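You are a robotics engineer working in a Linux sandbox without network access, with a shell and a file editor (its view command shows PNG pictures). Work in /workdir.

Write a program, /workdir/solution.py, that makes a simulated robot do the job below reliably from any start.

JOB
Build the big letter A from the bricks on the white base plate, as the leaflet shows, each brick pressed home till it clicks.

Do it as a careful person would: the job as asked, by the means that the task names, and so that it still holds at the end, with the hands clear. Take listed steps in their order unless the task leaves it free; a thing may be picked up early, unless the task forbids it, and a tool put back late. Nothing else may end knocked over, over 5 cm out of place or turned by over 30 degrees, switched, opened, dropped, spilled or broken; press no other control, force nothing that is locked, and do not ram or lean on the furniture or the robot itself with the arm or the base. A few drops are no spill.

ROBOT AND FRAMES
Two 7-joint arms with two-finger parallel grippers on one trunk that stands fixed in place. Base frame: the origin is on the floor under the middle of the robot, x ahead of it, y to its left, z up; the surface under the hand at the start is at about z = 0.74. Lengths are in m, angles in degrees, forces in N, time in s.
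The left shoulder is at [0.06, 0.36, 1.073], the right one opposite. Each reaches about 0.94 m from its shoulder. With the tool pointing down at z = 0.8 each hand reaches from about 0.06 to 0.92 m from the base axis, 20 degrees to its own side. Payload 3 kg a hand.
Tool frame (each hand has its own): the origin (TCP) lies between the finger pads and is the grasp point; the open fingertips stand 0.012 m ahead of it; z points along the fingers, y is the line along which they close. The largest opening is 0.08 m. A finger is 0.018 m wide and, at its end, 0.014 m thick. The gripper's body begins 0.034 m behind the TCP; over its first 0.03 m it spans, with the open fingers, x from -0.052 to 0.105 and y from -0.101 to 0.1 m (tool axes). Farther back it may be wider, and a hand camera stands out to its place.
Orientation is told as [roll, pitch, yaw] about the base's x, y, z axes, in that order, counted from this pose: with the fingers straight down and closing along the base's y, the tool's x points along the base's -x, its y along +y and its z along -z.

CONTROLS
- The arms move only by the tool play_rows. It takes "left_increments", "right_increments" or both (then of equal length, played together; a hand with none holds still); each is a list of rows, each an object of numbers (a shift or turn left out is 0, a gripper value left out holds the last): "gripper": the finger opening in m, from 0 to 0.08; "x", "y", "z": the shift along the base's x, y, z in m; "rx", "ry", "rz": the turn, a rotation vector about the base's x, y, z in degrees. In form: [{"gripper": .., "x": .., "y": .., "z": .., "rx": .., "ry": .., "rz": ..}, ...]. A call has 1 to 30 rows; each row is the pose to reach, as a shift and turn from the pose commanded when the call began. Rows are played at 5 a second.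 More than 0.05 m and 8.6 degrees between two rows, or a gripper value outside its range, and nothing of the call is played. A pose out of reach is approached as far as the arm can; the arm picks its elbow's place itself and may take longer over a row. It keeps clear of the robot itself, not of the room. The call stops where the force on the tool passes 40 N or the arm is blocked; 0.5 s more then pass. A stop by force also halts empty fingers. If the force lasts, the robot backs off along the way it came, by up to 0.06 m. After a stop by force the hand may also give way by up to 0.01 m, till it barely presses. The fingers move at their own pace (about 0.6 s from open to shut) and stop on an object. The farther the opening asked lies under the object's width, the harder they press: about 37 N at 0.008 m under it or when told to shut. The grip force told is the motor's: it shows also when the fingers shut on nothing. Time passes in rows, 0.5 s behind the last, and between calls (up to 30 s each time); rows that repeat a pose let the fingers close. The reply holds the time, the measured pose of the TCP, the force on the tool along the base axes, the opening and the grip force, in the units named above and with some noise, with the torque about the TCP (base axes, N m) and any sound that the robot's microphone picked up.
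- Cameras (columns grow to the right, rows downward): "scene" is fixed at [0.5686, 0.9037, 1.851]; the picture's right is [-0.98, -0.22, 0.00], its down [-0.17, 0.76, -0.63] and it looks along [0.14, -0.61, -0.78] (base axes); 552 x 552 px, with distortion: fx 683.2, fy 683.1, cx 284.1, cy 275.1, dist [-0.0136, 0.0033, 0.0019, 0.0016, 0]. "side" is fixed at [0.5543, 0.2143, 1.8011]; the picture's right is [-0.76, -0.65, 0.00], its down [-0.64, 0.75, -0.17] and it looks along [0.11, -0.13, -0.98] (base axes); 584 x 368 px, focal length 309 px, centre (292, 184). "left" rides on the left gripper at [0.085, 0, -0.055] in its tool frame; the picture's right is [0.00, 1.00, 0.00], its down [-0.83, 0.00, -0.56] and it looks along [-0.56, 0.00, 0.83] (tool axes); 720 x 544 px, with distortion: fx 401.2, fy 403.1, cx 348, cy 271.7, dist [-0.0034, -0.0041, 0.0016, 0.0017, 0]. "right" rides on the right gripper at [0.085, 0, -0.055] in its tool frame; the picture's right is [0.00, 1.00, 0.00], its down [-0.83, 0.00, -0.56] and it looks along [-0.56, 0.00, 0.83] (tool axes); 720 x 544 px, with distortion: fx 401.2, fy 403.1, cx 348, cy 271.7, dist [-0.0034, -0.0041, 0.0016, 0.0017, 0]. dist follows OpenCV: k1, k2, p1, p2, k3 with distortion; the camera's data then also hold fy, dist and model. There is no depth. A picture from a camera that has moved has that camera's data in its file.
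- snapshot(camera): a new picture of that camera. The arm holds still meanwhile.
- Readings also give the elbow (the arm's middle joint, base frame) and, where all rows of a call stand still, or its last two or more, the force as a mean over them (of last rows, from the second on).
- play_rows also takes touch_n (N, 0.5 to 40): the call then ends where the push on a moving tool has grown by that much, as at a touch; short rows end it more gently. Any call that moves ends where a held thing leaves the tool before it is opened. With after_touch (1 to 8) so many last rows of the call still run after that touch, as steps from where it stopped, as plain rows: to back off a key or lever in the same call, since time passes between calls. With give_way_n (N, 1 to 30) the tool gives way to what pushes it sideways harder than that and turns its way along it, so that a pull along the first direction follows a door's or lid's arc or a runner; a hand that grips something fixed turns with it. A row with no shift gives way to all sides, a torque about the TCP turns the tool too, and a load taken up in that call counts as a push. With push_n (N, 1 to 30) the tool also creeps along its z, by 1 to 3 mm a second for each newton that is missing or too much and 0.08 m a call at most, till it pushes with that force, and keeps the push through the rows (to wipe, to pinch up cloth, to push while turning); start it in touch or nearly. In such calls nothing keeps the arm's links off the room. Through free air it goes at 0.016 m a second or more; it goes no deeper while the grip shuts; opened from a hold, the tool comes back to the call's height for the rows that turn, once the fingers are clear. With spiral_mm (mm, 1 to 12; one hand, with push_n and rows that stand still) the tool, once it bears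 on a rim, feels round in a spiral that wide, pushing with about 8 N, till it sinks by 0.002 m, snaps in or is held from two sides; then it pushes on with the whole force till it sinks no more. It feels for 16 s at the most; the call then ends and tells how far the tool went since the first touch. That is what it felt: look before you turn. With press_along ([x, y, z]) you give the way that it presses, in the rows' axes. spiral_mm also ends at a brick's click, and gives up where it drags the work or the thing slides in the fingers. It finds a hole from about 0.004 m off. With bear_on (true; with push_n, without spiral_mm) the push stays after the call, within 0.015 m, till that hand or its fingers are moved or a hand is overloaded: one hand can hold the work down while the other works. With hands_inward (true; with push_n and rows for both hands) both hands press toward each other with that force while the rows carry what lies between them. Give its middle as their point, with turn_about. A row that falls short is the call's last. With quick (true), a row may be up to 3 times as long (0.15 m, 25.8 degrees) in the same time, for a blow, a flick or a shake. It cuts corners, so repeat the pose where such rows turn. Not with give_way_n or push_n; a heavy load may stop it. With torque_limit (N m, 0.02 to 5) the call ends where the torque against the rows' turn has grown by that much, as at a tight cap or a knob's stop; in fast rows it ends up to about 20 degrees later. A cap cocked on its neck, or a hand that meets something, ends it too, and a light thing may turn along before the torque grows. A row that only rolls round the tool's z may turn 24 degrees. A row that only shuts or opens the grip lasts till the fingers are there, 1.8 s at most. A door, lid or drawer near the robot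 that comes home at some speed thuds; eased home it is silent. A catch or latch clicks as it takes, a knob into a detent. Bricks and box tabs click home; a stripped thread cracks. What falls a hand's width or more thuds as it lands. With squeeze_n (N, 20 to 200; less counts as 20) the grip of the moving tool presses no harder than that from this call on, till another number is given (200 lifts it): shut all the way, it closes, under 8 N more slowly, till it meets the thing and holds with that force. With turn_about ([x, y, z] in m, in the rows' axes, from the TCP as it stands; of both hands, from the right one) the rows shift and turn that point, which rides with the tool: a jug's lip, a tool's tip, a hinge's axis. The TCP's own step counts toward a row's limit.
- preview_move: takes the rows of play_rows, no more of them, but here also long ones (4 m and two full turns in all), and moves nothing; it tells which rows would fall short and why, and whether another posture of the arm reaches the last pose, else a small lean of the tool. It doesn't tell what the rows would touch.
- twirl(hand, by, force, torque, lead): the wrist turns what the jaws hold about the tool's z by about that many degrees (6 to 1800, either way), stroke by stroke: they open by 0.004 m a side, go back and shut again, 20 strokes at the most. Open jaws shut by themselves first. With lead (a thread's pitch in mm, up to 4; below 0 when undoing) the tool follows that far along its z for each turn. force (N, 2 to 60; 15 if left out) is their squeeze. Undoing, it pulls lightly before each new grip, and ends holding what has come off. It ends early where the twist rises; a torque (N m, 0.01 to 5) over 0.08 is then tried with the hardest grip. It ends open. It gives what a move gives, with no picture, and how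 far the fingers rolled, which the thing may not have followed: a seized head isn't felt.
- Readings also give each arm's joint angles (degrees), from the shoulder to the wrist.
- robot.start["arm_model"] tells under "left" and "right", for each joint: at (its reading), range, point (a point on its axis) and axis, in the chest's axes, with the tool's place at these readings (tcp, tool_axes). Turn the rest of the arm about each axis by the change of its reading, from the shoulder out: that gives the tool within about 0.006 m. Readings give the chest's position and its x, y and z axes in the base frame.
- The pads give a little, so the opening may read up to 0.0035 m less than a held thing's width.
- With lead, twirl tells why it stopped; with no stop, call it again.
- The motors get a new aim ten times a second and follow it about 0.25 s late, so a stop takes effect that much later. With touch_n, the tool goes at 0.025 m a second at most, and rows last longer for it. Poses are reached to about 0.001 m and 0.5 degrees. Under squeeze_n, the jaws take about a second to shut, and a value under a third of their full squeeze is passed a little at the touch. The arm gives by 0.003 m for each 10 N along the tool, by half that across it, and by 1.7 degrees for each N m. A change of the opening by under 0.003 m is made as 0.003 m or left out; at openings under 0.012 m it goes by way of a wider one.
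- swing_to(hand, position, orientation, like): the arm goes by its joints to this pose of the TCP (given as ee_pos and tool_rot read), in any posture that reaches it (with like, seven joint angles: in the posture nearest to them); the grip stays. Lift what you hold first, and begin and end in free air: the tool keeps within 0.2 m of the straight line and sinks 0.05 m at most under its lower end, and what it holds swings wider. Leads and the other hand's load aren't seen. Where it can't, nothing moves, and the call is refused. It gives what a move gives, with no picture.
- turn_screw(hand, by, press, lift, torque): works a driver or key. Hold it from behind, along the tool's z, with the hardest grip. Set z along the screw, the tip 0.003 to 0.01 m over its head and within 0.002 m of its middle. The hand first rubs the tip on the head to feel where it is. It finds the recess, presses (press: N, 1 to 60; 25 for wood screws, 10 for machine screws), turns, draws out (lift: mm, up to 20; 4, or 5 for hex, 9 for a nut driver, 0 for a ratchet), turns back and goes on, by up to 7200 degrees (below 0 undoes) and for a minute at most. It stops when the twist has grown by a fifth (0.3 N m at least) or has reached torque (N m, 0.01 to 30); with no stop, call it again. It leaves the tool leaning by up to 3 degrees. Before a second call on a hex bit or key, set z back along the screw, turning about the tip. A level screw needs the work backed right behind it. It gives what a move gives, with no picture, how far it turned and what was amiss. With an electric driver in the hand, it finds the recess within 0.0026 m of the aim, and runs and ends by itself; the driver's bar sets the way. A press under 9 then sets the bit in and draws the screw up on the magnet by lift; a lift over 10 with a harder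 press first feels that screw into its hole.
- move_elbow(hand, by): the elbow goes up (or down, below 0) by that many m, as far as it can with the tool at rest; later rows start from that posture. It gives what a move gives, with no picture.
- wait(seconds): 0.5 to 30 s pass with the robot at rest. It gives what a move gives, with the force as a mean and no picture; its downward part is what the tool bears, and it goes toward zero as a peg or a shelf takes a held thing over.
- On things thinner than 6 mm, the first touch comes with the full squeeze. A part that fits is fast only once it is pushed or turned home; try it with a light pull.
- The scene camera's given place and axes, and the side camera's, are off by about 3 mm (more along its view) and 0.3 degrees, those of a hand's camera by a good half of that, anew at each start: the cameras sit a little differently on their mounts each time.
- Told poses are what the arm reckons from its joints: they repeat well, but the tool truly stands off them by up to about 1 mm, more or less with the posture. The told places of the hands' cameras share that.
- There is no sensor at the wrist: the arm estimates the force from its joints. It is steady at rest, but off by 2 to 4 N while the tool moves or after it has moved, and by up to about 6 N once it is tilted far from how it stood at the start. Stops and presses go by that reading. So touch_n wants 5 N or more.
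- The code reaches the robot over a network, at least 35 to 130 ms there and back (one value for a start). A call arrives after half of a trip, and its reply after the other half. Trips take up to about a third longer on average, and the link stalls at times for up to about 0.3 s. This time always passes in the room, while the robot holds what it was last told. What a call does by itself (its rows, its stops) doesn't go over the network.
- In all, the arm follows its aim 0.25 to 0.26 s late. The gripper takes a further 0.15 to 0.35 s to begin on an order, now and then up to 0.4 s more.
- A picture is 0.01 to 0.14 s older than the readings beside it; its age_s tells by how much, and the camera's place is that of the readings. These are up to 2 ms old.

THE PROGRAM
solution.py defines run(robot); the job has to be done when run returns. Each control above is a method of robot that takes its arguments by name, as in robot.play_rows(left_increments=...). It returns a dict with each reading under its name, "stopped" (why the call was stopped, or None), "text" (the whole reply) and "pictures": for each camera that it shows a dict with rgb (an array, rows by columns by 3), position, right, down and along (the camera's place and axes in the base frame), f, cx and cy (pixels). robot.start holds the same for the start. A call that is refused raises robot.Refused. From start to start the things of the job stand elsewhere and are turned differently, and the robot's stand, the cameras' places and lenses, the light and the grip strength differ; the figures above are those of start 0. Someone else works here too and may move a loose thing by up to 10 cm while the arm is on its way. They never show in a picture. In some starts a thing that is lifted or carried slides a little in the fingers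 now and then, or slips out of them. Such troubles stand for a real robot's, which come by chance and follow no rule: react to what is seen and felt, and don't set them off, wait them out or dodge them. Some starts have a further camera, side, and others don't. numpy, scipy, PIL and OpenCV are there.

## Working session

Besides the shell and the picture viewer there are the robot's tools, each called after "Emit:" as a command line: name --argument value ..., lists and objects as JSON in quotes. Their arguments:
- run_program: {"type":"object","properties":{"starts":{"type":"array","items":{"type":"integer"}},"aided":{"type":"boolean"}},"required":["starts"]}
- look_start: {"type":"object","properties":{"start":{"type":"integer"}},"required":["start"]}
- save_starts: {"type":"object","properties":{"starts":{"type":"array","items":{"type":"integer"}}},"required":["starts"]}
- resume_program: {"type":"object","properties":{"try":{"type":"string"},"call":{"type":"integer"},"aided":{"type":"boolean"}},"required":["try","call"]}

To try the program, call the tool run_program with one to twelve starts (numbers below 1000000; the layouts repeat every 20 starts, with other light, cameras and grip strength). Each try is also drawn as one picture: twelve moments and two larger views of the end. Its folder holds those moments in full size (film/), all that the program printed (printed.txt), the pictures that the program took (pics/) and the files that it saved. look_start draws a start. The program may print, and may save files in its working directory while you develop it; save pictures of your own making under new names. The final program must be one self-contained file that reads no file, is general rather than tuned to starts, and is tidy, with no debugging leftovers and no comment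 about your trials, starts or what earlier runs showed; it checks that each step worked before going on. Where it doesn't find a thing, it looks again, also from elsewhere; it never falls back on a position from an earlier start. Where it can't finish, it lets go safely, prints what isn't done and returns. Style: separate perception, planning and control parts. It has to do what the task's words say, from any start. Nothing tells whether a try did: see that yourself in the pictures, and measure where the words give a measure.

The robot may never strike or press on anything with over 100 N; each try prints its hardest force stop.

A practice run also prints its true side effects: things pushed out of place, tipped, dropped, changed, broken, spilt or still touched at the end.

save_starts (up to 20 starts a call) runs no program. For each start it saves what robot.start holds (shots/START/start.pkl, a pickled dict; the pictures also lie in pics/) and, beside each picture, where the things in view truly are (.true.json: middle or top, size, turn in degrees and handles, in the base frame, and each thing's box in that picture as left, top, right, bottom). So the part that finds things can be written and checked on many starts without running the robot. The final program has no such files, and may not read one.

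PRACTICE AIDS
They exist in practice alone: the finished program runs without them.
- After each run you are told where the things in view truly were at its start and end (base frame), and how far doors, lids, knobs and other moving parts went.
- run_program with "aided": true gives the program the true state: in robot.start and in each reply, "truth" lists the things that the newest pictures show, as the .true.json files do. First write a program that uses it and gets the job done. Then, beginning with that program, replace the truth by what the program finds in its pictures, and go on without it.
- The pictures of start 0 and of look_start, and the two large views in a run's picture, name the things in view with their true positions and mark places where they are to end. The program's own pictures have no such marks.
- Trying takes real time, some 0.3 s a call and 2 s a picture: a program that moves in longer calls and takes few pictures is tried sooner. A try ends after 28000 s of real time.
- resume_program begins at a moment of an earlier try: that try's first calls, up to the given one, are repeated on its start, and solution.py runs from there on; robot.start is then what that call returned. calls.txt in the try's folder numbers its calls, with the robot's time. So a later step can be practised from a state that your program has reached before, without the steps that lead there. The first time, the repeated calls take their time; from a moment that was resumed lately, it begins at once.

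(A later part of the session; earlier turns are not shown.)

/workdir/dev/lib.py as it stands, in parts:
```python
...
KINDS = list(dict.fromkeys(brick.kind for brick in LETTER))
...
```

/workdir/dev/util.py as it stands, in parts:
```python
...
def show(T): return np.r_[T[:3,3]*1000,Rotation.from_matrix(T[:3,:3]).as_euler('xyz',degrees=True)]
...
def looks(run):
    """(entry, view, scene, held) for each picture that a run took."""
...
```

```bash
cd /workdir && grep -E "BUILD|ready|after|MISSED|above|pressed|heard" runs/025_start76/notes.txt | cut -c1-170 | head -130
```

```text
[20] blue 2x3 brick: right BUILD cost 0.2 open 0.056 hold [ 0.  0. 18.] from [ 0.537 -0.303  0.762] tilt 0 to [ 0.766 -0.138  0.764] tilt 0
    ready: seen seat - aimed (tool axes) [-0.06  0.01 -0.56] [-0.01 -0.05  0.03] hits 292 0.90
    above              [-0.2 -0.4  6.2] [-0.2 -0.2  0. ] [1.  0.5 1.1] 
    pressed            [ 0.6 -0.   4.1] [-0.1 -0.4 -0.1] [ 1.5 -0.7 18.1] 
    pressed            [0.7 0.2 4.1] [ 0.  -0.4 -0.1] [-2.3  0.4 25. ] 
    pressed            [0.8 0.2 4. ] [ 0.1 -0.3 -0.1] [-1.8 -0.4 28.6] 
    pressed            [0.9 0.2 3.9] [ 0.1 -0.4 -0.1] [-4.8 -1.2 32.8] 
    after: seen seat - tool (tool axes) [-0.82  0.37  4.11] [-0.22 -0.18 -0.12] hits 284 0.83
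[38] MISSED
    ready: seen seat - aimed (tool axes) [0.39 0.13 0.24] [-0.08 -0.04  0.04] hits 282 0.88
    above              [0.2 0.3 6. ] [ 0.2 -0.2 -0.1] [0.8 0.3 1.6] 
    pressed            [ 0.  -0.2  3.1] [ 0.1 -0.2 -0.1] [-0.4  0.9 17.8] 
[45]     heard click in play_rows
    pressed            [0.1 0.2 0.4] [ 0.1 -0.1 -0.1] [-3.   0.  25.2] 
    after: seen seat - tool (tool axes) [ 0.48 -0.01 -0.07] [-0.1  -0.26 -0.08] hits 270 0.82
[57] blue 2x3 brick: right BUILD cost 0.2 open 0.056 hold [ 0.  0. 18.] from [ 0.609 -0.364  0.762] tilt 0 to [ 0.649 -0.055  0.764] tilt 0
    ready: seen seat - aimed (tool axes) [-0.17 -0.08  0.02] [0.01 0.28 0.03] hits 691 0.92
    above              [ 0.1 -0.   5.7] [-0.1 -0.   0.2] [1.6 0.1 0.7] 
    pressed            [ 0.7 -0.1  4.4] [ 0.2  0.2 -0.1] [ 2.1 -0.2 19.3] 
    pressed            [ 0.8 -0.1  4.3] [ 0.  -0.2 -0.2] [ 2.4 -0.9 23.4] 
    pressed            [ 0.8 -0.   4.2] [-0.  -0.3 -0.2] [-3.3 -3.1 33. ] 
    after: seen seat - tool (tool axes) [-1.17  0.54  3.97] [-0.13  0.54 -0.24] hits 698 0.91
[74] MISSED
    ready: seen seat - aimed (tool axes) [0.37 0.21 0.23] [0.01 0.08 0.02] hits 704 0.93
    above              [0.3 0.3 5.9] [-0.1  0.1  0.2] [1.6 0.4 1.8] 
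    pressed            [0.3 0.4 4.4] [ 0.  -0.2 -0.3] [-2.   0.4 21.4] 
    pressed            [0.4 0.4 4.4] [ 0.1 -0.2 -0.3] [ 1.7  0.9 21.9] 
    pressed            [0.5 0.4 4.3] [-0.  -0.2 -0.2] [-3.5 -1.1 33.7] 
    after: seen seat - tool (tool axes) [-0.56  0.52  4.05] [-0.08  0.42 -0.15] hits 698 0.92
[87] MISSED
    ready: seen seat - aimed (tool axes) [0.17 0.14 0.02] [-0.02  0.03  0.03] hits 686 0.92
    above              [-0.1  0.1  6. ] [-0.  -0.2 -0.1] [1.3 1.  1.4] 
    pressed            [-0.1  0.1  3.1] [ 0.  -0.2 -0.1] [-0.6  0.5 17.2] 
[94]     heard click in play_rows
    pressed            [ 0.   0.2 -0. ] [ 0.  -0.2 -0. ] [-1.9  0.8 22.4] 
    after: seen seat - tool (tool axes) [ 0.47 -0.08 -0.09] [-0.16 -0.2   0.03] hits 698 0.90
[106] orange 2x3 brick: right BUILD cost 0.2 open 0.056 hold [ 0.  0. 18.] from [ 0.651 -0.439  0.762] tilt 0 to [ 0.768 -0.138  0.782] tilt 0
    ready: seen seat - aimed (tool axes) [ 0.03 -0.14  0.09] [ 0.03 -0.06 -0.05] hits 751 0.90
    above              [0.3 0.3 5.8] [ 0.   0.1 -0.2] [2.4 0.7 1. ] 
    pressed            [0.3 0.2 2.7] [ 0.1 -0.2 -0.1] [ 1.4  0.2 16.4] 
[117]     heard click in play_rows
    pressed            [0.3 0.3 0.1] [ 0.2 -0.4 -0.2] [ 1.8 -0.5 21.3] 
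    after: seen seat - tool (tool axes) [ 0.3  -0.02 -0.02] [ 0.11 -0.08  0.03] hits 730 0.89
[129] orange 2x3 brick: right BUILD cost 0.2 open 0.056 hold [ 0.  0. 18.] from [ 0.723 -0.447  0.762] tilt 0 to [ 0.651 -0.055  0.783] tilt 0
    ready: seen seat - aimed (tool axes) [0.1  0.09 0.17] [-0.06  0.01 -0.03] hits 779 0.93
    above              [ 0.7 -0.3  5.9] [0.  0.1 0.1] [ 0.3 -0.2  0.4] 
    pressed            [ 0.7 -0.2  4.2] [-0.2 -0.1  0.1] [-0.2 -1.3 19.5] 
    pressed            [ 0.6 -0.1  4.1] [-0.3 -0.3  0. ] [-1.  -1.6 24.8] 
    pressed            [ 0.6 -0.1  4. ] [-0.2 -0.4  0. ] [ 0.  -2.6 31.2] 
    after: seen seat - tool (tool axes) [-1.01  0.56  4.17] [-0.03 -0.38 -0.04] hits 752 0.92
[146] MISSED
    ready: seen seat - aimed (tool axes) [0.3  0.01 0.12] [ 0.02  0.04 -0.  ] hits 786 0.94
    above              [-0.2 -0.2  6. ] [-0.   0.   0.1] [0.7 1.  1.8] 
    pressed            [ 0.2 -0.1  1.3] [-0.  -0.1 -0. ] [ 0.1 -0.8 15.8] 
[153]     heard click in play_rows
    pressed            [ 0.1 -0.2  0.4] [-0.  -0.5 -0. ] [-1.2 -1.7 23.6] 
    after: seen seat - tool (tool axes) [ 0.14 -0.07 -0.  ] [-0.03  0.32  0.14] hits 783 0.94
[165] red 2x3 brick: right BUILD cost 0.2 open 0.056 hold [-8.  0. 18.] from [ 0.622 -0.301  0.762] tilt 0 to [ 0.763 -0.133  0.802] tilt 0
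    ready: seen seat - aimed (tool axes) [ 0.25  0.18 -0.25] [ 0.02 -0.07 -0.04] hits 552 0.89
    above              [ 0.  -0.   6.5] [-0.2 -0.1  0. ] [0.7 0.6 0.6] 
    pressed            [-0.1  0.1  2.7] [-0.  -0.4  0. ] [ 1.1  1.2 11.1] 
[176]     heard click in play_rows
    pressed            [0.4 0.2 0.3] [-0.2 -0.   0. ] [-1.8  0.7 16.2] 
    after: seen seat - tool (tool axes) [0.39 0.06 0.01] [ 0.02 -0.2  -0.06] hits 592 0.93
[188] red 2x3 brick: right BUILD cost 0.2 open 0.056 hold [ 8.  0. 18.] from [ 0.546 -0.377  0.762] tilt 0 to [ 0.659 -0.059  0.802] tilt 0
    ready: seen seat - aimed (tool axes) [ 0.71 -0.09 -0.36] [ 0.02 -0.19 -0.02] hits 747 0.98
    above              [0.2 0.3 6.5] [-0.1 -0.   0.1] [ 0.5 -0.1  1.7] 
    pressed            [0.2 0.6 4.4] [ 0.1 -0.   0.1] [ 1.4 -0.5 14.4] 
    pressed            [0.3 0.6 4.4] [0.2 0.  0.1] [ 1.2 -1.3 19.5] 
    pressed            [0.6 0.6 4.4] [0.2 0.  0.2] [-2.4  2.3 23.7] 
    after: seen seat - tool (tool axes) [-1.08  0.85  4.15] [-0.11  0.17  0.06] hits 739 0.97
[205] MISSED
    ready: seen seat - aimed (tool axes) [0.42 0.21 0.12] [-0.01 -0.15 -0.01] hits 720 0.93
    above              [-0.2  0.4  5.7] [0.2 0.  0.1] [0.7 0.3 1.2] 
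    pressed            [0.5 0.2 4.2] [ 0.3 -0.   0.1] [ 0.5 -0.5 15.3] 
    pressed            [0.5 0.2 4.2] [0.1 0.  0.1] [ 0.4 -0.3 18.6] 
    pressed            [0.6 0.1 4.2] [0.1 0.1 0.1] [-1.  -0.9 23.1] 
    pressed            [0.7 0.  4.2] [ 0.1 -0.   0.1] [ 2.2  0.  23.9] 
    after: seen seat - tool (tool axes) [-1.18  0.6   4.16] [0.08 0.56 0.22] hits 741 0.98
[219] MISSED
    ready: seen seat - aimed (tool axes) [0.14 0.16 0.18] [ 0.01 -0.05  0.03] hits 734 0.96
    above              [ 0.7 -0.2  6.1] [ 0.1 -0.1  0.2] [1.6 0.6 2.9] 
    pressed            [-0.2 -0.2  2.9] [-0.  -0.1 -0.2] [ 1.8  0.4 13.3] 
[226]     heard click in play_rows
    pressed            [ 0.1 -0.1  0.4] [ 0.1  0.1 -0.1] [ 1.7  0.2 14.1] 
    after: seen seat - tool (tool axes) [ 0.25 -0.02  0.04] [ 0.04  0.14 -0.01] hits 711 0.97
[238] green 2x3 brick: right BUILD cost 1.8 open 0.056 hold [ 0.  0. 18.] from [0.619 0.142 0.762] tilt 0 to [ 0.757 -0.129  0.821] tilt 0
    ready: seen seat - aimed (tool axes) [-0.15  0.14  0.  ] [0.01 0.17 0.03] hits 685 0.92
    above              [ 0.4 -0.4  6.5] [0.1 0.1 0.2] [2.4 0.5 1.9] 
    pressed            [ 0.2 -0.2  1.5] [ 0.3  0.2 -0.3] [ 0.9  1.8 14.6] 
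[249]     heard click in play_rows
    pressed            [-0.  -0.1  0.3] [ 0.2 -0.1 -0.4] [-2.4  2.1 23.2] 
    after: seen seat - tool (tool axes) [0.37 0.07 0.06] [-0.11 -0.07 -0.17] hits 665 0.88
[262] green 2x3 brick: left BUILD cost 0.2 open 0.056 hold [ 0.  0. 18.] from [0.57  0.247 0.763] tilt 0 to [ 0.668 -0.063  0.821] tilt 0
    ready: seen seat - aimed (tool axes) [ 0.15 -0.01  0.17] [ 0.02 -0.35  0.1 ] hits 679 0.96
    above              [ 0.2 -0.2  6.2] [-0.  -0.2  0.1] [0.1 0.  0.7] 
    pressed            [0.1 0.3 3. ] [-0.1 -0.   0.1] [-0.8  0.5 16.2] 
[273]     heard click in play_rows
    pressed            [0.1 0.1 0.2] [-0.2 -0.1  0.1] [ 2.9 -0.5 20.2] 
    after: seen seat - tool (tool axes) [ 0.13 -0.03  0.05] [-0.02  0.27  0.03] hits 698 0.94
[285] yellow 2x10 brick: left BUILD cost 2.5 open 0.056 hold [ 0.  0. 19.] from [0.739 0.217 0.764] tilt 10 to [ 0.713 -0.098  0.843] tilt 10
    ready: seen seat - aimed (tool axes) [0.37 0.34 0.43] [-0.2   0.11  0.  ] hits 202 0.87
    above              [ 0.1 -0.2  6.4] [-0.1  0.   0. ] [ 1.  -0.6 -0.8] 
    pressed            [-0.1 -0.1  2.9] [ 0.  -0.1 -0. ] [-2.8  2.9 29.1] 
    pressed            [-0.  -0.2  2.7] [ 0.1 -0.2 -0. ] [-2.5  3.8 32.9] 
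    pressed            [ 0.2 -0.1  2.2] [-0.  -0.3 -0. ] [-3.5  3.6 32.4] 
[298]     heard click in play_rows
    pressed            [ 0.2 -0.4  0.1] [ 0.  -0.1 -0. ] [-5.1  4.2 35.5] 
    after: seen seat - tool (tool axes) [ 0.01 -0.07  0.63] [-0.03  0.38 -0.05] hits 274 0.94
    pressed            [ 0.2 -0.1 -0. ] [ 0.1 -0.1  0.1] [-0.7  1.1 17.4] 
    pressed            [ 0.1 -0.1 -0. ] [-0.  -0.2  0.1] [-4.6  3.7 27.3] 
    pressed            [ 0.1 -0.1 -0. ] [-0.2 -0.4  0.1] [-8.   6.3 35.4] 
    pressed            [ 0.4 -0.2  0.5] [ 0.1  0.  -0. ] [-2.8  2.3 19.3] 
    pressed            [ 0.3 -0.1  0.5] [ 0.  -0.1 -0. ] [-2.6  3.1 28.5] 
    pressed            [ 0.3 -0.1  0.5] [-0.1 -0.3 -0. ] [-3.4  3.  34.6] 
[328] blue 2x3 brick: left BUILD cost 5.6 open 0.056 hold [ 0.  0. 20.] from [0.678 0.294 0.765] tilt 20 to [ 0.746 -0.121  0.862] tilt 20
    ready: seen seat - aimed (tool axes) [-0.05  0.23 -0.02] [-0.04 -0.02 -0.01] hits 434 0.93
    above              [-0.2  0.4  6.4] [-0.   0.2  0.2] [ 0.  -0.3 -0.2] 
    pressed            [-0.   0.   3.2] [-0.2 -0.2 -0.1] [-3.   1.6 16.1] 
[339]     heard click in play_rows
    pressed            [ 0.1 -0.1  0.4] [-0.1 -0.1 -0.1] [-3.8  1.2 20.5] 
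    after: seen seat - tool (tool axes) [0.27 0.05 0.18] [ 0.07  0.14 -0.05] hits 258 0.90
[351] blue 2x3 brick: left BUILD cost 0.2 open 0.056 hold [ 0.  0. 18.] from [0.649 0.217 0.762] tilt 0 to [ 0.68  -0.074  0.86 ] tilt 0
    ready: seen seat - aimed (tool axes) [-0.45  0.03 -0.46] [-0.02  0.07 -0.03] hits 836 0.90
    above              [-0.2  0.1  6.1] [-0.  -0.2  0.2] [0.  0.  1.1] 
    pressed            [-0.1 -0.1  3.2] [ 0.1 -0.2 -0. ] [-1.6  0.5 17.9] 
[362]     heard click in play_rows
    pressed            [ 0.1 -0.   0.5] [ 0.1 -0.2 -0. ] [-3.1  1.6 20. ] 
    after: seen seat - tool (tool axes) [-0.09 -0.04  0.24] [0.15 0.2  0.01] hits 833 0.92
[375] orange 2x3 brick: right BUILD cost 0.2 open 0.056 hold [ 0.  0. 18.] from [ 0.556 -0.466  0.762] tilt 0 to [ 0.745 -0.121  0.88 ] tilt 0
```

```bash
cd /workdir/dev && cat util.py | head -70 && cat t14.py && head -30 ../runs/025_start74/notes.txt | cut -c1-200
```

```text
import sys,json,pickle,glob,os
sys.path.insert(0,'/workdir/dev')
from lib import *
np.set_printoptions(precision=2,suppress=True,linewidth=200)
def loadpic(path):
    p=json.load(open(path.replace('.png','.json'))); p['rgb']=cv2.imread(path)[:,:,::-1].copy(); return p
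def shape_of(name):
    return PLATE if 'plate' in name else SLOPE if 'sloped' in name else SHORT if 'three' in name else MIDDLE if 'six' in name else LONG
def truth_pose(t):
    return flat_pose(t['centre'][0],t['centre'][1],t['foot_top_z'][0],t['yaw'])
def draw(view,fits,f=2,crop=None):
    im=cv2.resize(np.clip(view.rgb[:,:,::-1],0,255).astype(np.uint8),None,fx=f,fy=f,interpolation=cv2.INTER_CUBIC)
    for fit in fits:
        uv=(view.project(apply(fit.pose,fit.edges.points))+0.5)*f-0.5
        for p,h in zip(uv,fit.hit): cv2.circle(im,tuple(np.round(p*16).astype(int)),16,(0,255,0) if h else (255,0,255),-1,cv2.LINE_AA,4)
    if crop: im=im[crop[1]*f:crop[3]*f,crop[0]*f:crop[2]*f]
    return im
def show(T): return np.r_[T[:3,3]*1000,Rotation.from_matrix(T[:3,:3]).as_euler('xyz',degrees=True)]
def tile(ims,n,w=None):
    if w: ims=[cv2.resize(i,(w,int(w*i.shape[0]/i.shape[1])),interpolation=cv2.INTER_AREA) for i in ims]
    H=max(i.shape[0] for i in ims);W=max(i.shape[1] for i in ims)
    ims=[cv2.copyMakeBorder(i,0,H-i.shape[0],0,W-i.shape[1],0) for i in ims]
    while len(ims)%n: ims.append(ims[0]*0)
    return np.vstack([np.hstack(ims[i:i+n]) for i in range(0,len(ims),n)])
def kind_of(name): return Kind(name.split()[0],shape_of(name))
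def mkview(pic,w=0.08,cal=None):
    if cal is None:
        v=View(pic); o=mount_of(v); cal=(o if o is not None else CAMERA_MOUNT,white_of(v))
    v=View(pic,*cal); v.blockers=[Box(T,l-.002,h+.002) for T,l,h in finger_boxes(v.tool,w)]
    return v
def drawb(view,bricks,f=1):
    im=cv2.resize(np.clip(view.rgb[:,:,::-1],0,255).astype(np.uint8),None,fx=f,fy=f,interpolation=cv2.INTER_CUBIC)
    for b in bricks:
        e=Assembly(b.shape).edges(view,b.pose)
        for p in (view.project(apply(b.pose,e.points))+0.5)*f-0.5: cv2.circle(im,tuple(np.round(p*16).astype(int)),12,(0,255,0),-1,cv2.LINE_AA,4)
    return im
def looks(run):
    """(entry, view, scene, held) for each picture that a run took."""
    L=pickle.load(open(f'/workdir/runs/{run}/looks.pkl','rb'))
    P=sorted(f for f in glob.glob(f'/workdir/runs/{run}/pics/*.png') if not os.path.basename(f).startswith('000_'))
    assert len(L)==len(P),(len(L),len(P))
    for i,(e,f) in enumerate(zip(L,P)):
        e['file']=f; e['i']=i
        later=[x for x in L[i:] if x['side']==e['side']]
        e['mount']=next((x['mount'] for x in later if x['mount'] is not None),CAMERA_MOUNT)
        e['white']=next((x['white'] for x in later if x['white'] is not None),np.ones(3))
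    return L
def state(e):
    v=View(loadpic(e['file']),e['mount'],e['white'])
    v=v.without(Box(T,l-.0015,h+.0015) for T,l,h in finger_boxes(v.tool,e['opening']))
    sc=Scene(); sc.plate=e['plate']; sc.built=LETTER[:e['built']]; sc.trays=e['trays']; sc.loose=[Brick(KINDS[k],T) for k,T in e['loose']]; sc.tumbled={KINDS[k] for k in e['tumbled']}
    held=e['held'] and Brick(KINDS[e['held'][0]],e['held'][1])
    return v,sc,held
def heldfit(v,held):
    h=fit_held(v,held) or held
    return h,refine(v,Assembly(h.shape),v.tool@h.pose,[.003]*3+[2]*3,(2,2))
from util import *
L=looks(sys.argv[1]); ims=[]
for e in L:
    if e['call'] in map(int,sys.argv[2:]):
        v,sc,held=state(e); fits=[]
        if held:
            h,f=heldfit(v,held); fits.append(f); print(e['call'],e['by'],'held',show(h.pose),round(f.share(),2)); v=v.without([h.carried(v.tool).box])
        f=fit_build(v,sc.built,sc.plate)
        print(e['call'],'prior',show(sc.plate),'mount',show(inverse(CAMERA_MOUNT)@e['mount']))
        if f: fits.append(f); print('   plate',show(f.pose),round(f.share(),2))
        else: fits.append(refine(v,Assembly(PLATE,sc.built),sc.plate,[1e-5]*6,(2,)))
        ims.append(draw(v,fits,2))
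cv2.imwrite('a.png',tile(ims,min(2,len(ims)),1440 if len(ims)==1 else 960))
[2]     view left [0.5  0.27 1.08] missing ['blue2x3', 'orange2x3', 'red2x3', 'green2x3', 'yellow2x10', 'pink2x6', 'pinksloped 2x2']
[3]     find_build 0.98 False
[5]     view right [ 0.5  -0.27  1.08] missing ['blue2x3', 'orange2x3', 'red2x3', 'yellow2x10', 'pink2x6']
[6]     find_build 0.98 [ 0.3  1.9 -0.7]
[8]     view left [0.62 0.2  1.08] missing ['blue2x3', 'yellow2x10']
[9]     find_build 0.97 [ 0.2 -2.4  0. ]
[17] blue 2x3 brick: left BUILD cost 5.8 open 0.056 hold [ 0.  0. 21.] from [0.675 0.424 0.766] tilt 28 to [0.825 0.02  0.767] tilt 28
[23]     follow 0.97 904 [0.4 2.3 0.1] 0.1
    ready: seen seat - aimed (tool axes) [ 0.24 -0.07 -0.18] [ 0.06 -0.02  0.03] hits 502 0.82
    above              [ 0.2 -0.3  6.1] [-0.3  0.1 -0.2] [-0.4 -1.3 -0.3] 
    pressed            [ 0.4 -0.3  2.8] [ 0.1 -0.1  0.1] [-4.9  0.7 13.9] 
[28]     heard click in play_rows
    pressed            [ 0.4 -0.5 -0.1] [ 0.  -0.1  0.1] [-2.5  0.1 14.2] 
    eased              [ 0.4 -0.3 -0.2] [ 0.1 -0.1  0.1] [-2.2 -0.5 -1. ] 
    after: seen seat - tool (tool axes) [ 0.46  0.01 -0.29] [0.19 0.04 0.1 ] hits 322 0.79
[33]     follow 0.95 878 [ 0.2 -0.6 -0.2] 0.1
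[33]     newest: 0.95 0.9 1.00
[40] blue 2x3 brick: left BUILD cost 0.2 open 0.056 hold [ 0.  0. 18.] from [0.665 0.347 0.763] tilt 0 to [0.712 0.111 0.764] tilt 0
[46]     follow 0.99 466 [-0.1 -0.9 -0.1] 0.0
    ready: seen seat - aimed (tool axes) [ 0.35  0.21 -0.12] [-0.01 -0.07  0.  ] hits 276 0.81
    above              [0.1 0.1 6.1] [-0.2  0.1  0.2] [-2.6  0.1 -1. ] 
    pressed            [ 0.1 -0.   2.6] [-0.  -0.3  0.2] [-2.4 -0.7 16.8] 
[51]     heard click in play_rows
    pressed            [0.1 0.1 0.1] [ 0.  -0.2  0.2] [-3.4  0.8 15.5] 
    eased              [-0.  -0.   0.1] [ 0.  -0.2  0.2] [-3.1 -0.4  1.6] 
    after: seen seat - tool (tool axes) [ 0.33 -0.02  0.08] [0.09 0.18 0.13] hits 289 0.80
[56]     follow 0.98 1036 [ 0.3 -0.5 -0. ] 0.0
[56]     newest: 0.98 0.97 1.00
[58]     short 1.7 0.2 
[63] orange 2x3 brick: left BUILD cost 5.3 open 0.056 hold [ 0.  0. 21.] from [0.591 0.415 0.766] tilt 28 to [0.825 0.021 0.787] tilt 28
```

```bash
cd /workdir/dev && export OMP_NUM_THREADS=1 OPENBLAS_NUM_THREADS=1 && cat > t23.py <<'E'
from util import *
L=looks('025_start74')
for e in L:
    if 190<e['call']<300: print(e['call'],e['by'],[ (np.round(show(T),1)) for k,T in e['loose'] if KINDS[k].colour=='yellow'])
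for e in L[:6]:
    print(e['call'],e['by'],[ (np.round(show(T),1)) for k,T in e['loose'] if KINDS[k].colour=='yellow'])
E
python3 t23.py; python3 t14.py 025_start74 233 235 244 246
```

```text
193 approach []
200 hover []
202 set_on []
207 set_on []
210 confirm []
213 views []
216 views []
219 views []
223 approach [array([763.1, 383.3, 744.8,  -0. ,   0.3,  95.9])]
226 approach [array([763.4, 384.5, 744.7,  -0.1,   0.1,  96. ])]
233 hover []
235 set_on []
239 set_on []
240 is_caught []
242 is_caught []
244 hover []
246 set_on []
250 set_on []
251 is_caught []
253 is_caught []
255 hover []
257 set_on []
262 set_on []
263 is_caught []
265 is_caught []
267 hover []
269 set_on []
274 set_on []
275 is_caught []
277 is_caught []
279 hover []
281 set_on []
285 set_on []
286 is_caught []
288 is_caught []
290 hover []
293 views []
296 views []
299 hover []
3 views []
6 views []
9 views []
13 approach [array([761.1, 398.2, 745.9,  -0.2,   0.7,  95.6])]
16 approach [array([761.1, 398.2, 745.9,  -0.2,   0.7,  95.6])]
23 hover [array([761.1, 398.2, 745.9,  -0.2,   0.7,  95.6])]
233 hover held [ -0.34   0.14  18.12 179.79  -0.08   0.17] 0.94
233 prior [771.37  64.   740.57   0.23   0.02 141.38] mount [ 0.51  0.57 -1.04  0.   -0.05 -0.15]
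   plate [771.45  64.78 739.8    0.22   0.   141.3 ] 0.91
235 set_on held [ -0.34   0.13  18.13 179.84  -0.08   0.19] 0.94
235 prior [771.45  64.78 739.8    0.22   0.   141.3 ] mount [ 0.51  0.57 -1.04  0.   -0.05 -0.15]
   plate [772.23  65.22 738.69   0.19  -0.78 141.47] 0.72
244 hover held [ -0.39   0.12  18.02 179.85  -0.4    0.18] 0.93
244 prior [772.    65.09 739.01   0.19  -0.54 141.42] mount [ 0.51  0.57 -1.04  0.   -0.05 -0.15]
   plate [772.    65.06 739.98   0.15  -0.   141.32] 0.88
246 set_on held [ -0.41   0.1   17.99 179.86  -0.46   0.19] 0.94
246 prior [772.    65.06 739.98   0.15  -0.   141.32] mount [ 0.51  0.57 -1.04  0.   -0.05 -0.15]
   plate [772.44  65.03 738.79   0.24  -0.7  141.49] 0.72
```

View /workdir/dev/a.png

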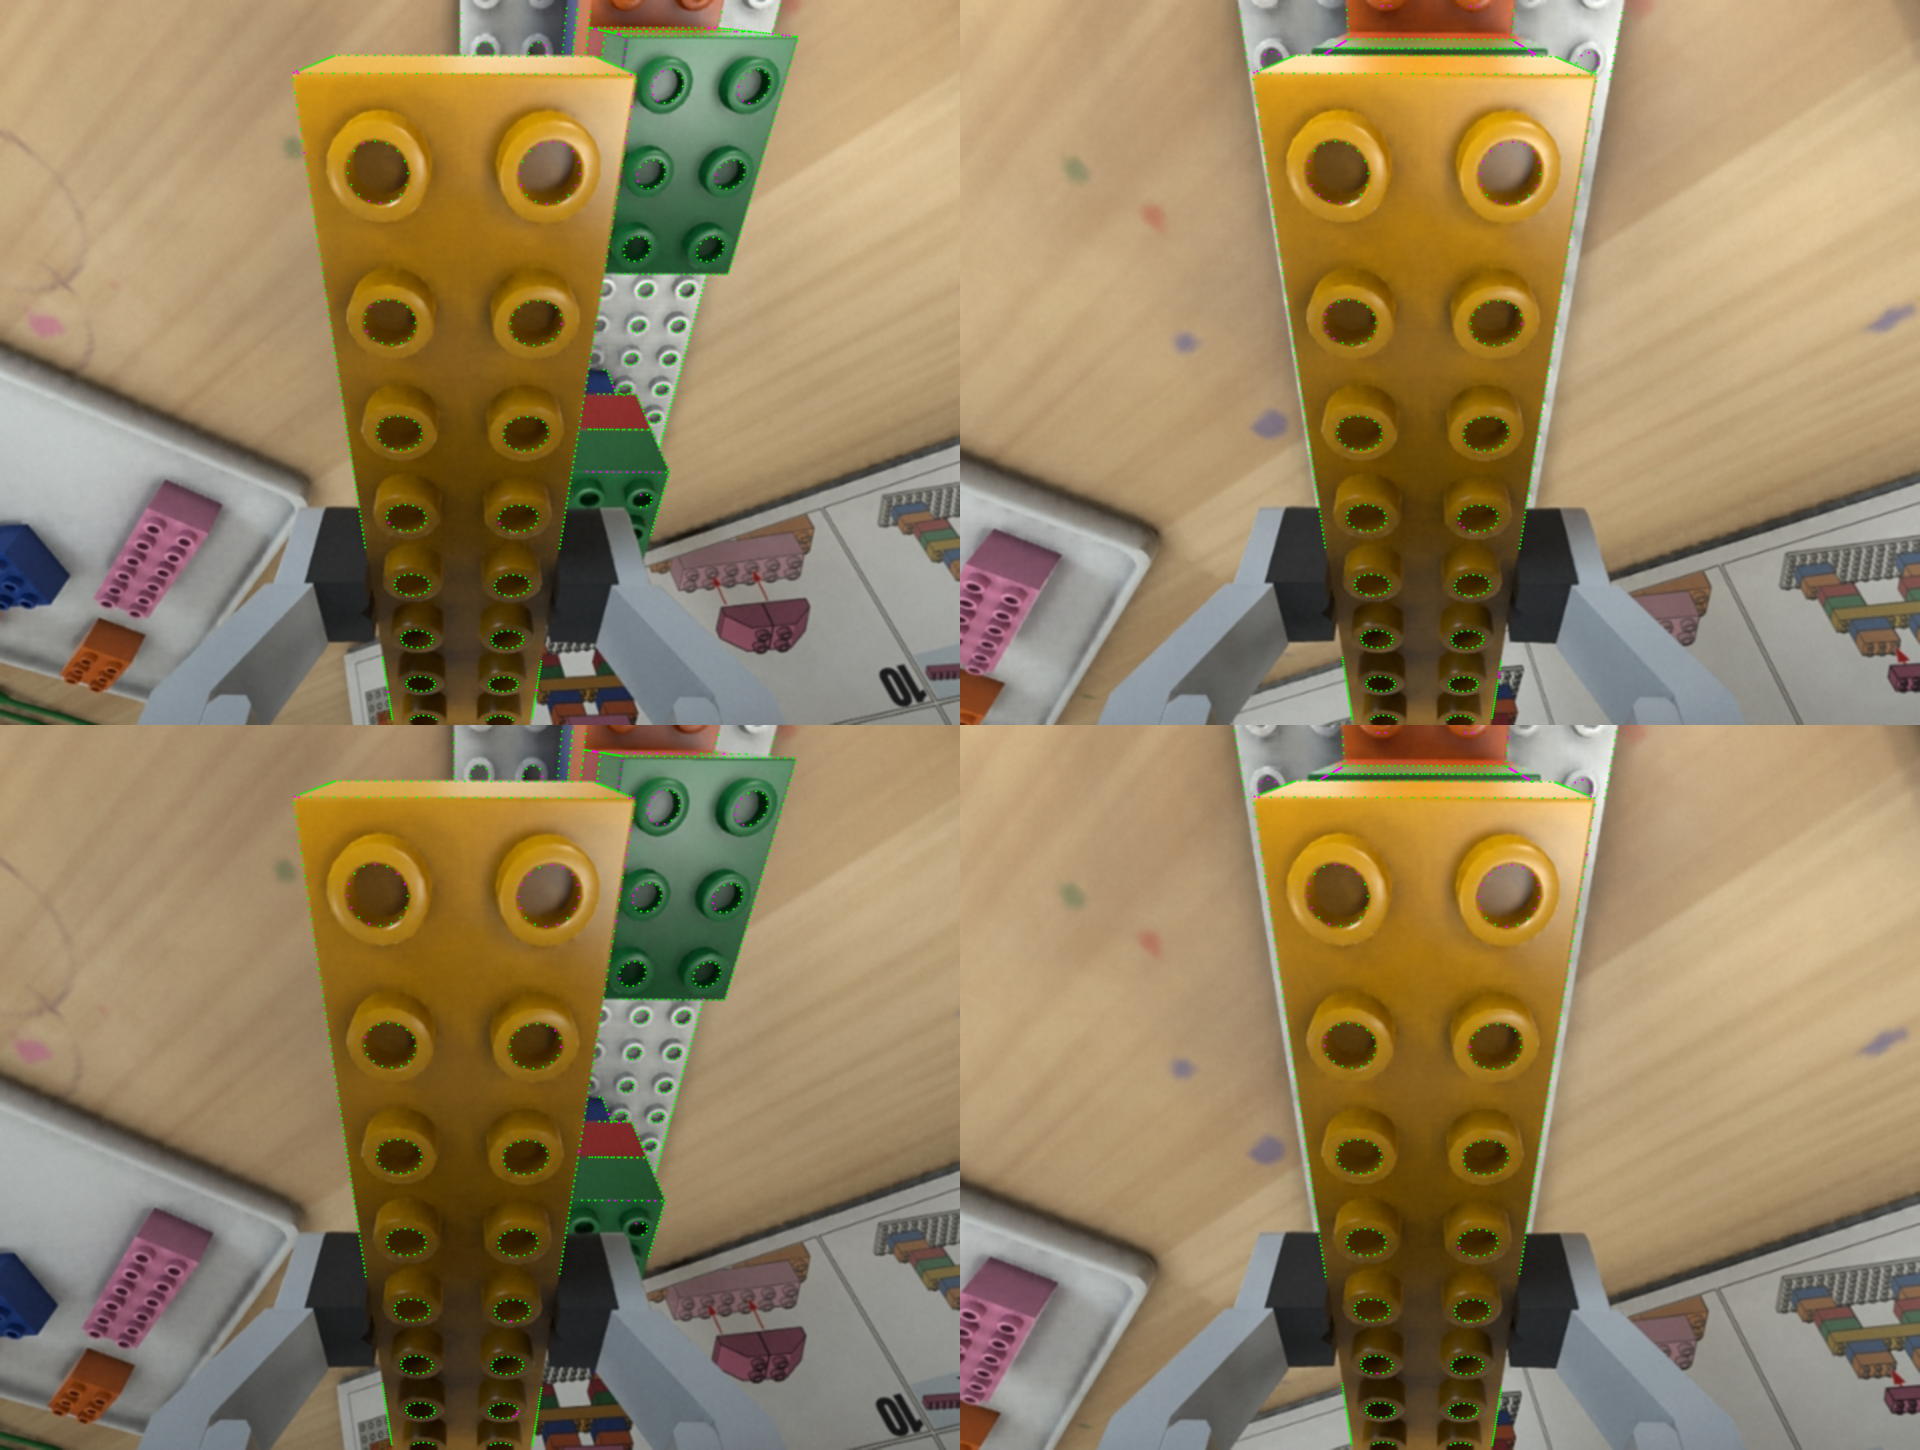

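```bash
cd /workdir && for r in runs/024_* runs/025_*; do echo "== $r"; awk '/yellow 2x10 brick: .*BUILD|pink 2x6 brick: .*BUILD/{p=1} /newest/{p=0} p' $r/notes.txt | grep -E "BUILD|follow|ready|eased|MISSED|after" | cut -c1-150; done
```

```text
== runs/024_start42
[210] yellow 2x10 brick: left BUILD cost 0.2 open 0.056 hold [ 0.  0. 18.] from [0.635 0.364 0.763] tilt 0 to [ 0.612 -0.013  0.841] tilt 0
[216]     follow 0.94 463 [-0.  -0.5 -0.1] 0.1
    ready: held True build False
    eased              [ 0.6 -0.2  3.5] [-0.1 -0.2  0.2] [-3.1 -1.  -0.7] 
    after: held True build False
[250]     follow 0.98 676 [-0.  -0.6  0.8] 0.3
[368] pink 2x6 brick: right BUILD cost 0.2 open 0.056 hold [ 0.  0. 18.] from [ 0.611 -0.229  0.762] tilt 0 to [ 0.611 -0.015  0.898] tilt 0
[374]     follow 0.87 973 [-0.2 -0.1 -0.6] 0.1
    ready: seen seat - aimed (tool axes) [ 0.13  0.03 -0.21] [0.12 0.04 0.  ] hits 487 0.86
    eased              [ 0.4 -0.1  0.4] [ 0.2 -0.1  0. ] [0.1 1.  0.2] 
    after: seen seat - tool (tool axes) [-0.14 -0.03  0.38] [-0.07  0.21  0.08] hits 489 0.84
[399]     follow 0.96 592 [0.7 0.6 0.3] 0.2
== runs/024_start44
[212] yellow 2x10 brick: left BUILD cost 0.2 open 0.056 hold [ 0.  0. 18.] from [0.656 0.344 0.763] tilt 0 to [0.594 0.004 0.841] tilt 0
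[218]     follow 0.81 445 [-0.2 -0.1 -0.2] 0.1
    ready: held True build False
    eased              [0.6 0.  3.4] [-0.1 -0.1 -0. ] [-0.4  1.8  5.1] 
    after: held True build False
[251]     follow 0.97 671 [-0.5  0.   0.8] 0.2
[351] pink 2x6 brick: right BUILD cost 0.2 open 0.056 hold [ 0.  0. 18.] from [ 0.648 -0.27   0.763] tilt 0 to [0.593 0.005 0.898] tilt 0
[357]     follow 0.92 1023 [0.2 0.  0.2] 0.1
    ready: seen seat - aimed (tool axes) [-0.08  0.01  0.47] [0.06 0.1  0.05] hits 602 0.92
    eased              [-0.2  0.3  0.3] [ 0.1 -0.5  0. ] [ 0.7 -0.9 -2.2] 
    after: seen seat - tool (tool axes) [ 0.01 -0.05  0.29] [-0.1   0.38  0.04] hits 566 0.85
[382]     follow 0.96 590 [-0.1  0.2  0.4] 0.2
== runs/024_start52
[225] yellow 2x10 brick: left BUILD cost 0.2 open 0.056 hold [ 0.  0. 18.] from [0.625 0.359 0.763] tilt 0 to [0.571 0.055 0.841] tilt 0
[231]     follow 0.91 373 [-0.6 -0.1 -0.7] 0.4
    ready: held True build False
    eased              [ 0.2 -0.2  3.8] [-0.2 -0.1  0. ] [ 0.5 -1.9  2.9] 
    after: seen seat - tool (tool axes) [ 2.4  -0.16  3.45] [-0.08  0.1   0.01] hits 191 0.96
[265]     follow 0.96 642 [-0.7  0.3  0.5] 0.1
[375] pink 2x6 brick: right BUILD cost 0.2 open 0.056 hold [ 0.  0. 18.] from [ 0.604 -0.203  0.762] tilt 0 to [0.572 0.058 0.898] tilt 0
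[380]     follow 0.92 1027 [-0.2  0.6 -0.9] 0.2
    ready: seen seat - aimed (tool axes) [ 0.12  0.1  -0.5 ] [0.15 0.16 0.02] hits 581 0.87
    eased              [ 0.2 -0.   3.5] [ 0. -0. -0.] [-2.4 -0.3  2.5] 
    after: seen seat - tool (tool axes) [-0.15 -0.01  3.32] [ 0.05  0.18 -0.01] hits 582 0.88
[414]     follow 0.97 1058 [1.4 1.6 0.3] 0.2
== runs/024_start56
[211] yellow 2x10 brick: left BUILD cost 2.3 open 0.056 hold [ 0.  0. 19.] from [0.739 0.217 0.764] tilt 10 to [ 0.705 -0.097  0.842] tilt 10
[217]     follow 0.91 222 [0.8 0.5 0.4] 0.2
    ready: held True build False
    eased              [ 0.1 -0.3  3.7] [-0.2 -0.   0.2] [-1.2 -0.3 -0.8] 
    after: held True build False
[267] yellow 2x10 brick: right BUILD cost 0.2 open 0.056 hold [ 0.  0. 18.] from [ 0.703 -0.096  0.841] tilt 0 to [ 0.703 -0.095  0.843] tilt 0
[290]     follow 0.96 667 [ 0.4 -0.9 -2.1] 0.0
[395] pink 2x6 brick: right BUILD cost 0.2 open 0.056 hold [ 0.  0. 18.] from [ 0.707 -0.319  0.762] tilt 0 to [ 0.703 -0.096  0.899] tilt 0
[401]     follow 0.87 998 [-0.9  1.1 -0.1] 0.1
    ready: seen seat - aimed (tool axes) [0.44 0.2  0.74] [-0.13  0.14  0.09] hits 514 0.88
    eased              [0.3 0.2 0.7] [ 0.1 -0.1 -0.1] [-1.   1.4  2. ] 
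    after: seen seat - tool (tool axes) [0.07 0.03 0.5 ] [-0.18  0.05 -0.03] hits 602 0.90
[425]     follow 0.98 1065 [-0.8  0.4 -0.1] 0.1
== runs/025_start53
[225] yellow 2x10 brick: left BUILD cost 0.2 open 0.056 hold [ 0.  0. 18.] from [0.566 0.239 0.763] tilt 0 to [ 0.495 -0.065  0.841] tilt 0
[231]     follow 0.86 384 [ 0.  -0.5  0.3] 0.1
    ready: held True build False
    eased              [ 0.5 -0.9  4.7] [-0.1 -0.5 -0.1] [-0.7 -1.3  1.5] 
    after: seen seat - tool (tool axes) [-0.59  0.76  5.91] [ 0.13  1.34 -0.18] hits 158 0.64
[240] MISSED
[242]     follow 0.89 393 [0.4 0.  0.2] 0.3
    ready: held True build False
    eased              [ 0.2 -0.3  3.1] [ 0.  -0.2  0. ] [1.3 0.1 1.4] 
    after: held True build False
[276]     follow 0.98 674 [-0.2  0.7  0.2] 0.1
[376] pink 2x6 brick: right BUILD cost 0.2 open 0.056 hold [ 0.  0. 18.] from [ 0.562 -0.308  0.763] tilt 0 to [ 0.493 -0.068  0.899] tilt 0
[382]     follow 0.92 980 [ 0.1  0.2 -0.4] 0.1
    ready: seen seat - aimed (tool axes) [-0.13  0.63 -0.02] [ 0.05  0.14 -0.01] hits 506 0.88
    eased              [ 0.2 -0.1  0.4] [0.  0.  0.1] [-0.3 -0.4  1. ] 
    after: seen seat - tool (tool axes) [-0.06 -0.04  0.3 ] [-0.    0.16  0.08] hits 510 0.87
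[397]     STOP stopped in row 2 (right hand): the force on the tool passed its limit at 40 N (the readings are from after the
[407]     follow 0.98 611 [-0.4 -0.6 -0.2] 0.2
== runs/025_start57
[200] yellow 2x10 brick: left BUILD cost 2.3 open 0.056 hold [ 0.  0. 18.] from [0.665 0.178 0.762] tilt 0 to [ 0.588 -0.165  0.841] tilt 0
[206]     follow 0.87 379 [ 0.4  1.3 -0.7] 0.3
    ready: held True build False
    eased              [0.  0.1 3.2] [-0.1  0.1  0.1] [-0.2 -0.5  0.6] 
    after: held True build False
[248]     follow 0.88 1271 [ 0.2 -0.5 -0.1] 0.4
[367] pink 2x6 brick: right BUILD cost 0.2 open 0.056 hold [ 0.  0. 18.] from [ 0.646 -0.389  0.762] tilt 0 to [ 0.589 -0.166  0.898] tilt 0
[373]     follow 0.91 1026 [-0.4 -1.2  0.7] 0.2
    ready: seen seat - aimed (tool axes) [-0.25  0.06  0.3 ] [0.1  0.06 0.06] hits 518 0.91
    eased              [-0.4  0.4  3.2] [-0.1 -0.1 -0.1] [ 2.7  1.1 -0.3] 
    after: seen seat - tool (tool axes) [-0.01 -0.01  3.22] [-0.1   0.25  0.05] hits 483 0.88
[407]     follow 0.95 1042 [ 0.4 -0.2 -0.2] 0.3
== runs/025_start58
[207] yellow 2x10 brick: left BUILD cost 0.2 open 0.056 hold [ 0.  0. 18.] from [0.735 0.358 0.763] tilt 0 to [0.696 0.031 0.841] tilt 1
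[213]     follow 0.88 367 [ 0.5 -0.1 -0.3] 0.1
    ready: held True build False
    eased              [-0.3  0.2  3.2] [-0.2 -0.2  0.2] [-2.4  1.4 -1.3] 
    after: held True build False
[247]     follow 0.94 875 [ 0.   0.3 -0.3] 0.1
[347] pink 2x6 brick: right BUILD cost 0.2 open 0.056 hold [ 0.  0. 18.] from [ 0.697 -0.237  0.763] tilt 0 to [0.7   0.03  0.899] tilt 0
[353]     follow 0.93 1039 [-0.2  0.7 -0.6] 0.1
    ready: seen seat - aimed (tool axes) [ 0.08 -0.74  0.21] [-0.02  0.08  0.07] hits 457 0.86
    eased              [ 0.  -0.   0.2] [ 0.1 -0.2  0. ] [ 0.2 -2.6 -0.3] 
    after: seen seat - tool (tool axes) [ 0.   -0.07  0.26] [-0.    0.36  0.13] hits 507 0.88
[379]     follow 0.94 1107 [1.  0.2 0.3] 0.1
== runs/025_start59
[209] yellow 2x10 brick: left BUILD cost 0.2 open 0.056 hold [ 0.  0. 18.] from [0.755 0.34  0.762] tilt 0 to [ 0.715 -0.007  0.84 ] tilt 0
[215]     follow 0.93 480 [-0.2 -0.3 -0.3] 0.4
    ready: held True build False
    eased              [-0.2 -0.5  5.2] [ 0.1 -0.   0.1] [1.1 0.5 2.4] 
    after: held True build False
[224] MISSED
[226]     follow 0.91 416 [0.6 0.3 0.6] 0.2
    ready: held True build False
    eased              [0.  0.1 3.2] [-0.2 -0.1 -0.1] [1.5 1.1 1.6] 
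    after: held True build False
[259]     follow 0.92 1529 [ 0.6 -1.  -0.2] 0.2
[362] pink 2x6 brick: right BUILD cost 0.2 open 0.056 hold [ 0.  0. 18.] from [ 0.767 -0.236  0.762] tilt 0 to [ 0.714 -0.008  0.898] tilt 0
[368]     follow 0.94 1076 [-0.  -0.1  0.2] 0.1
    ready: seen seat - aimed (tool axes) [-0.02 -0.37  0.06] [ 0.16 -0.05  0.01] hits 597 0.90
    eased              [0.1 0.2 0.3] [0.1 0.  0.1] [-0.7  0.2 -1. ] 
    after: seen seat - tool (tool axes) [0.06 0.01 0.27] [ 0.25  0.09 -0.  ] hits 613 0.92
[394]     follow 0.9 1369 [-0.7 -0.1  0.6] 0.2
== runs/025_start60
[221] yellow 2x10 brick: left BUILD cost 0.2 open 0.056 hold [ 0.  0. 18.] from [0.753 0.407 0.762] tilt 0 to [0.741 0.087 0.841] tilt 0
[227]     follow 0.88 383 [-0.2 -0.  -0.2] 0.1
    ready: held True build False
    eased              [ 0.1 -0.3  3.9] [-0.   0.2  0.1] [-0.9  0.6  1.6] 
    after: held True build False
[261]     follow 0.97 662 [0.3 1.  0.5] 0.3
[361] pink 2x6 brick: right BUILD cost 3.7 open 0.056 hold [ 0.  0. 20.] from [ 0.799 -0.183  0.765] tilt 20 to [0.74  0.087 0.901] tilt 20
[367]     follow 0.91 977 [-0.6  0.3  0.3] 0.2
    ready: seen seat - aimed (tool axes) [ 0.08 -0.34  0.18] [ 0.1  -0.   -0.09] hits 353 0.93
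    eased              [-0.2  0.3  0.1] [ 0.1 -0.  -0. ] [ 0.2  0.6 -0.4] 
    after: seen seat - tool (tool axes) [0.19 0.08 0.29] [ 0.09  0.21 -0.16] hits 352 0.92
[394]     follow 0.93 379 [0.5 1.  0.5] 0.2
== runs/025_start63
[199] yellow 2x10 brick: left BUILD cost 0.2 open 0.056 hold [ 0.  0. 18.] from [0.633 0.379 0.763] tilt 0 to [ 0.606 -0.003  0.841] tilt 0
[205]     follow 0.8 292 [-0.4 -0.3 -0. ] 0.2
[227] yellow 2x10 brick: left BUILD cost 0.2 open 0.056 hold [ 0.  0. 18.] from [0.5   0.375 0.762] tilt 0 to [ 0.606 -0.004  0.841] tilt 0
[233]     follow 0.87 346 [-0.9  0.7 -0.9] 0.2
    ready: held True build False
    eased              [ 0.  -0.1  3.8] [ 0.  -0.3 -0.1] [ 2.9 -0.5  0.4] 
    after: held True build False
[267]     follow 0.92 851 [ 2.  -0.3  1. ] 0.4
[367] pink 2x6 brick: right BUILD cost 0.2 open 0.056 hold [ 0.  0. 18.] from [ 0.617 -0.245  0.762] tilt 1 to [ 0.609 -0.006  0.899] tilt 0
[373]     follow 0.9 1082 [-0.2  0.8  0.4] 0.0
    ready: seen seat - aimed (tool axes) [0.35 0.6  0.67] [-0.05  0.06  0.05] hits 571 0.86
    eased              [-0.2 -0.1  0.1] [-0.1 -0.2 -0. ] [-0.1 -1.9  2.5] 
    after: seen seat - tool (tool axes) [-0.15 -0.06  0.43] [-0.08  0.11  0.09] hits 587 0.89
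[398]     follow 0.95 1050 [-0.3 -0.3 -0.1] 0.1
== runs/025_start68
[197] yellow 2x10 brick: left BUILD cost 0.2 open 0.056 hold [ 0.  0. 18.] from [0.647 0.339 0.763] tilt 0 to [0.624 0.004 0.841] tilt 0
[202]     follow 0.9 506 [-0.3 -0.1 -0.2] 0.1
    ready: held True build False
    eased              [0.1 0.2 3.5] [-0.2 -0.3 -0.2] [ 2.   0.2 -1.1] 
    after: seen seat - tool (tool axes) [-0.19  0.26  3.77] [ 0.36  0.37 -0.18] hits 222 0.81
[236]     follow 0.98 679 [ 1.6 -0.9  0.8] 0.2
[342] pink 2x6 brick: right BUILD cost 0.2 open 0.056 hold [ 0.  0. 18.] from [ 0.661 -0.221  0.762] tilt 0 to [0.625 0.005 0.898] tilt 0
[348]     follow 0.93 1075 [-0.1  0.1 -0.2] 0.1
    ready: seen seat - aimed (tool axes) [-0.41  0.13  0.42] [ 0.04  0.06 -0.03] hits 601 0.90
    eased              [-0.3 -0.   3. ] [ 0.2 -0.1 -0.1] [-0.3  0.   1.9] 
    after: seen seat - tool (tool axes) [-0.16  0.02  3.12] [-0.03  0.16 -0.04] hits 608 0.90
[382]     follow 0.97 1054 [-0.  -0.3 -0.2] 0.3
== runs/025_start74
[227] yellow 2x10 brick: left BUILD cost 1.0 open 0.056 hold [ 0.  0. 18.] from [0.764 0.385 0.763] tilt 0 to [0.772 0.064 0.842] tilt 0
[233]     follow 0.91 482 [ 0.1  0.8 -0.8] 0.1
    ready: seen seat - aimed (tool axes) [-1.72  0.8   1.1 ] [-0.09  0.79 -0.22] hits 145 0.74
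    eased              [ 0.7 -0.7  5.3] [ 0.  -0.2 -0. ] [-1.9 -0.5  0.6] 
    after: held True build False
[242] MISSED
[244]     follow 0.88 409 [ 0. -0.  1.] 0.6
    ready: seen seat - aimed (tool axes) [-1.6   0.43  1.21] [ 0.07  0.76 -0.18] hits 129 0.72
    eased              [ 0.9 -0.3  5.2] [-0.  -0.3 -0. ] [-3.  -1.5 -0.5] 
    after: held True build False
[253] MISSED
[255]     follow 0.87 408 [-0.2 -0.   0.7] 0.5
    ready: held True build False
    eased              [ 0.3 -0.1  4.6] [-0.  -0.4 -0.1] [-2.4 -2.1 -2.1] 
    after: held True build False
[265] MISSED
[267]     follow 0.92 491 [ 0.4 -0.5  0.2] 0.2
    ready: seen seat - aimed (tool axes) [-1.31  0.63  1.1 ] [ 0.07  0.53 -0.27] hits 171 0.76
    eased              [ 0.6 -0.6  5.3] [-0.1 -0.5  0.2] [ 0.7 -1.9 -0.9] 
    after: held True build False
[277] MISSED
[279]     follow 0.88 413 [0.1 0.1 1. ] 0.4
    ready: held True build False
    eased              [ 0.2 -0.4  5.2] [-0.1 -0.2  0.2] [-1.2 -2.1  1.3] 
    after: held True build False
[288] MISSED
[290]     follow 0.6 281 [0.3 0.1 0.1] 0.9
[299]     follow 0.94 514 [-0.1  1.1  0.5] 0.3
    ready: held True build False
    eased              [0.3 0.4 3.5] [-0.4 -0.1 -0.1] [-1.8 -1.7 -1.4] 
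    after: held True build False
[335]     follow 0.94 977 [1.7 0.8 0.5] 0.2
[455] pink 2x6 brick: left BUILD cost 12.5 open 0.056 hold [ 0.  0. 21.] from [ 0.663 -0.255  0.766] tilt 28 to [0.775 0.068 0.902] tilt 28
[461]     follow 0.93 1044 [ 0.1 -0.3 -0.1] 0.2
    ready: seen seat - aimed (tool axes) [-0.1  -0.33 -0.2 ] [-0.04 -0.03  0.05] hits 308 0.88
    eased              [-0.4 -0.   3.1] [-0.1 -0.1  0. ] [-2.3 -1.4  1.4] 
    after: seen seat - tool (tool axes) [ 1.43 -0.06  2.96] [0.04 0.38 0.09] hits 313 0.91
[496]     follow 0.9 1125 [-0.3  0.1  0.2] 0.1
== runs/025_start76
[285] yellow 2x10 brick: left BUILD cost 2.5 open 0.056 hold [ 0.  0. 19.] from [0.739 0.217 0.764] tilt 10 to [ 0.713 -0.098  0.843] tilt 10
[291]     follow 0.9 372 [ 0.1 -0.4 -0.3] 0.1
    ready: seen seat - aimed (tool axes) [0.37 0.34 0.43] [-0.2   0.11  0.  ] hits 202 0.87
    eased              [ 0.2 -0.3  0.1] [ 0.  -0.1 -0. ] [ 0.6 -0.8  2.3] 
    after: seen seat - tool (tool axes) [ 0.01 -0.07  0.63] [-0.03  0.38 -0.05] hits 274 0.94
[318]     follow 0.95 885 [-0.   0.8 -0.1] 0.2
[436] pink 2x6 brick: right BUILD cost 0.2 open 0.056 hold [ 0.  0. 18.] from [ 0.708 -0.318  0.762] tilt 0 to [ 0.714 -0.097  0.899] tilt 0
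[442]     follow 0.92 1002 [-0.8  2.  -0.9] 0.2
    ready: seen seat - aimed (tool axes) [0.32 0.45 0.25] [0.08 0.05 0.04] hits 487 0.87
    eased              [ 0.  -0.   3.9] [ 0.1  0.1 -0.1] [1.5 1.  0.3] 
    after: seen seat - tool (tool axes) [-0.24  0.09  2.53] [ 0.12  0.53 -0.12] hits 514 0.88
[479]     follow 0.97 1064 [-0.1 -0.1 -0.1] 0.1
```

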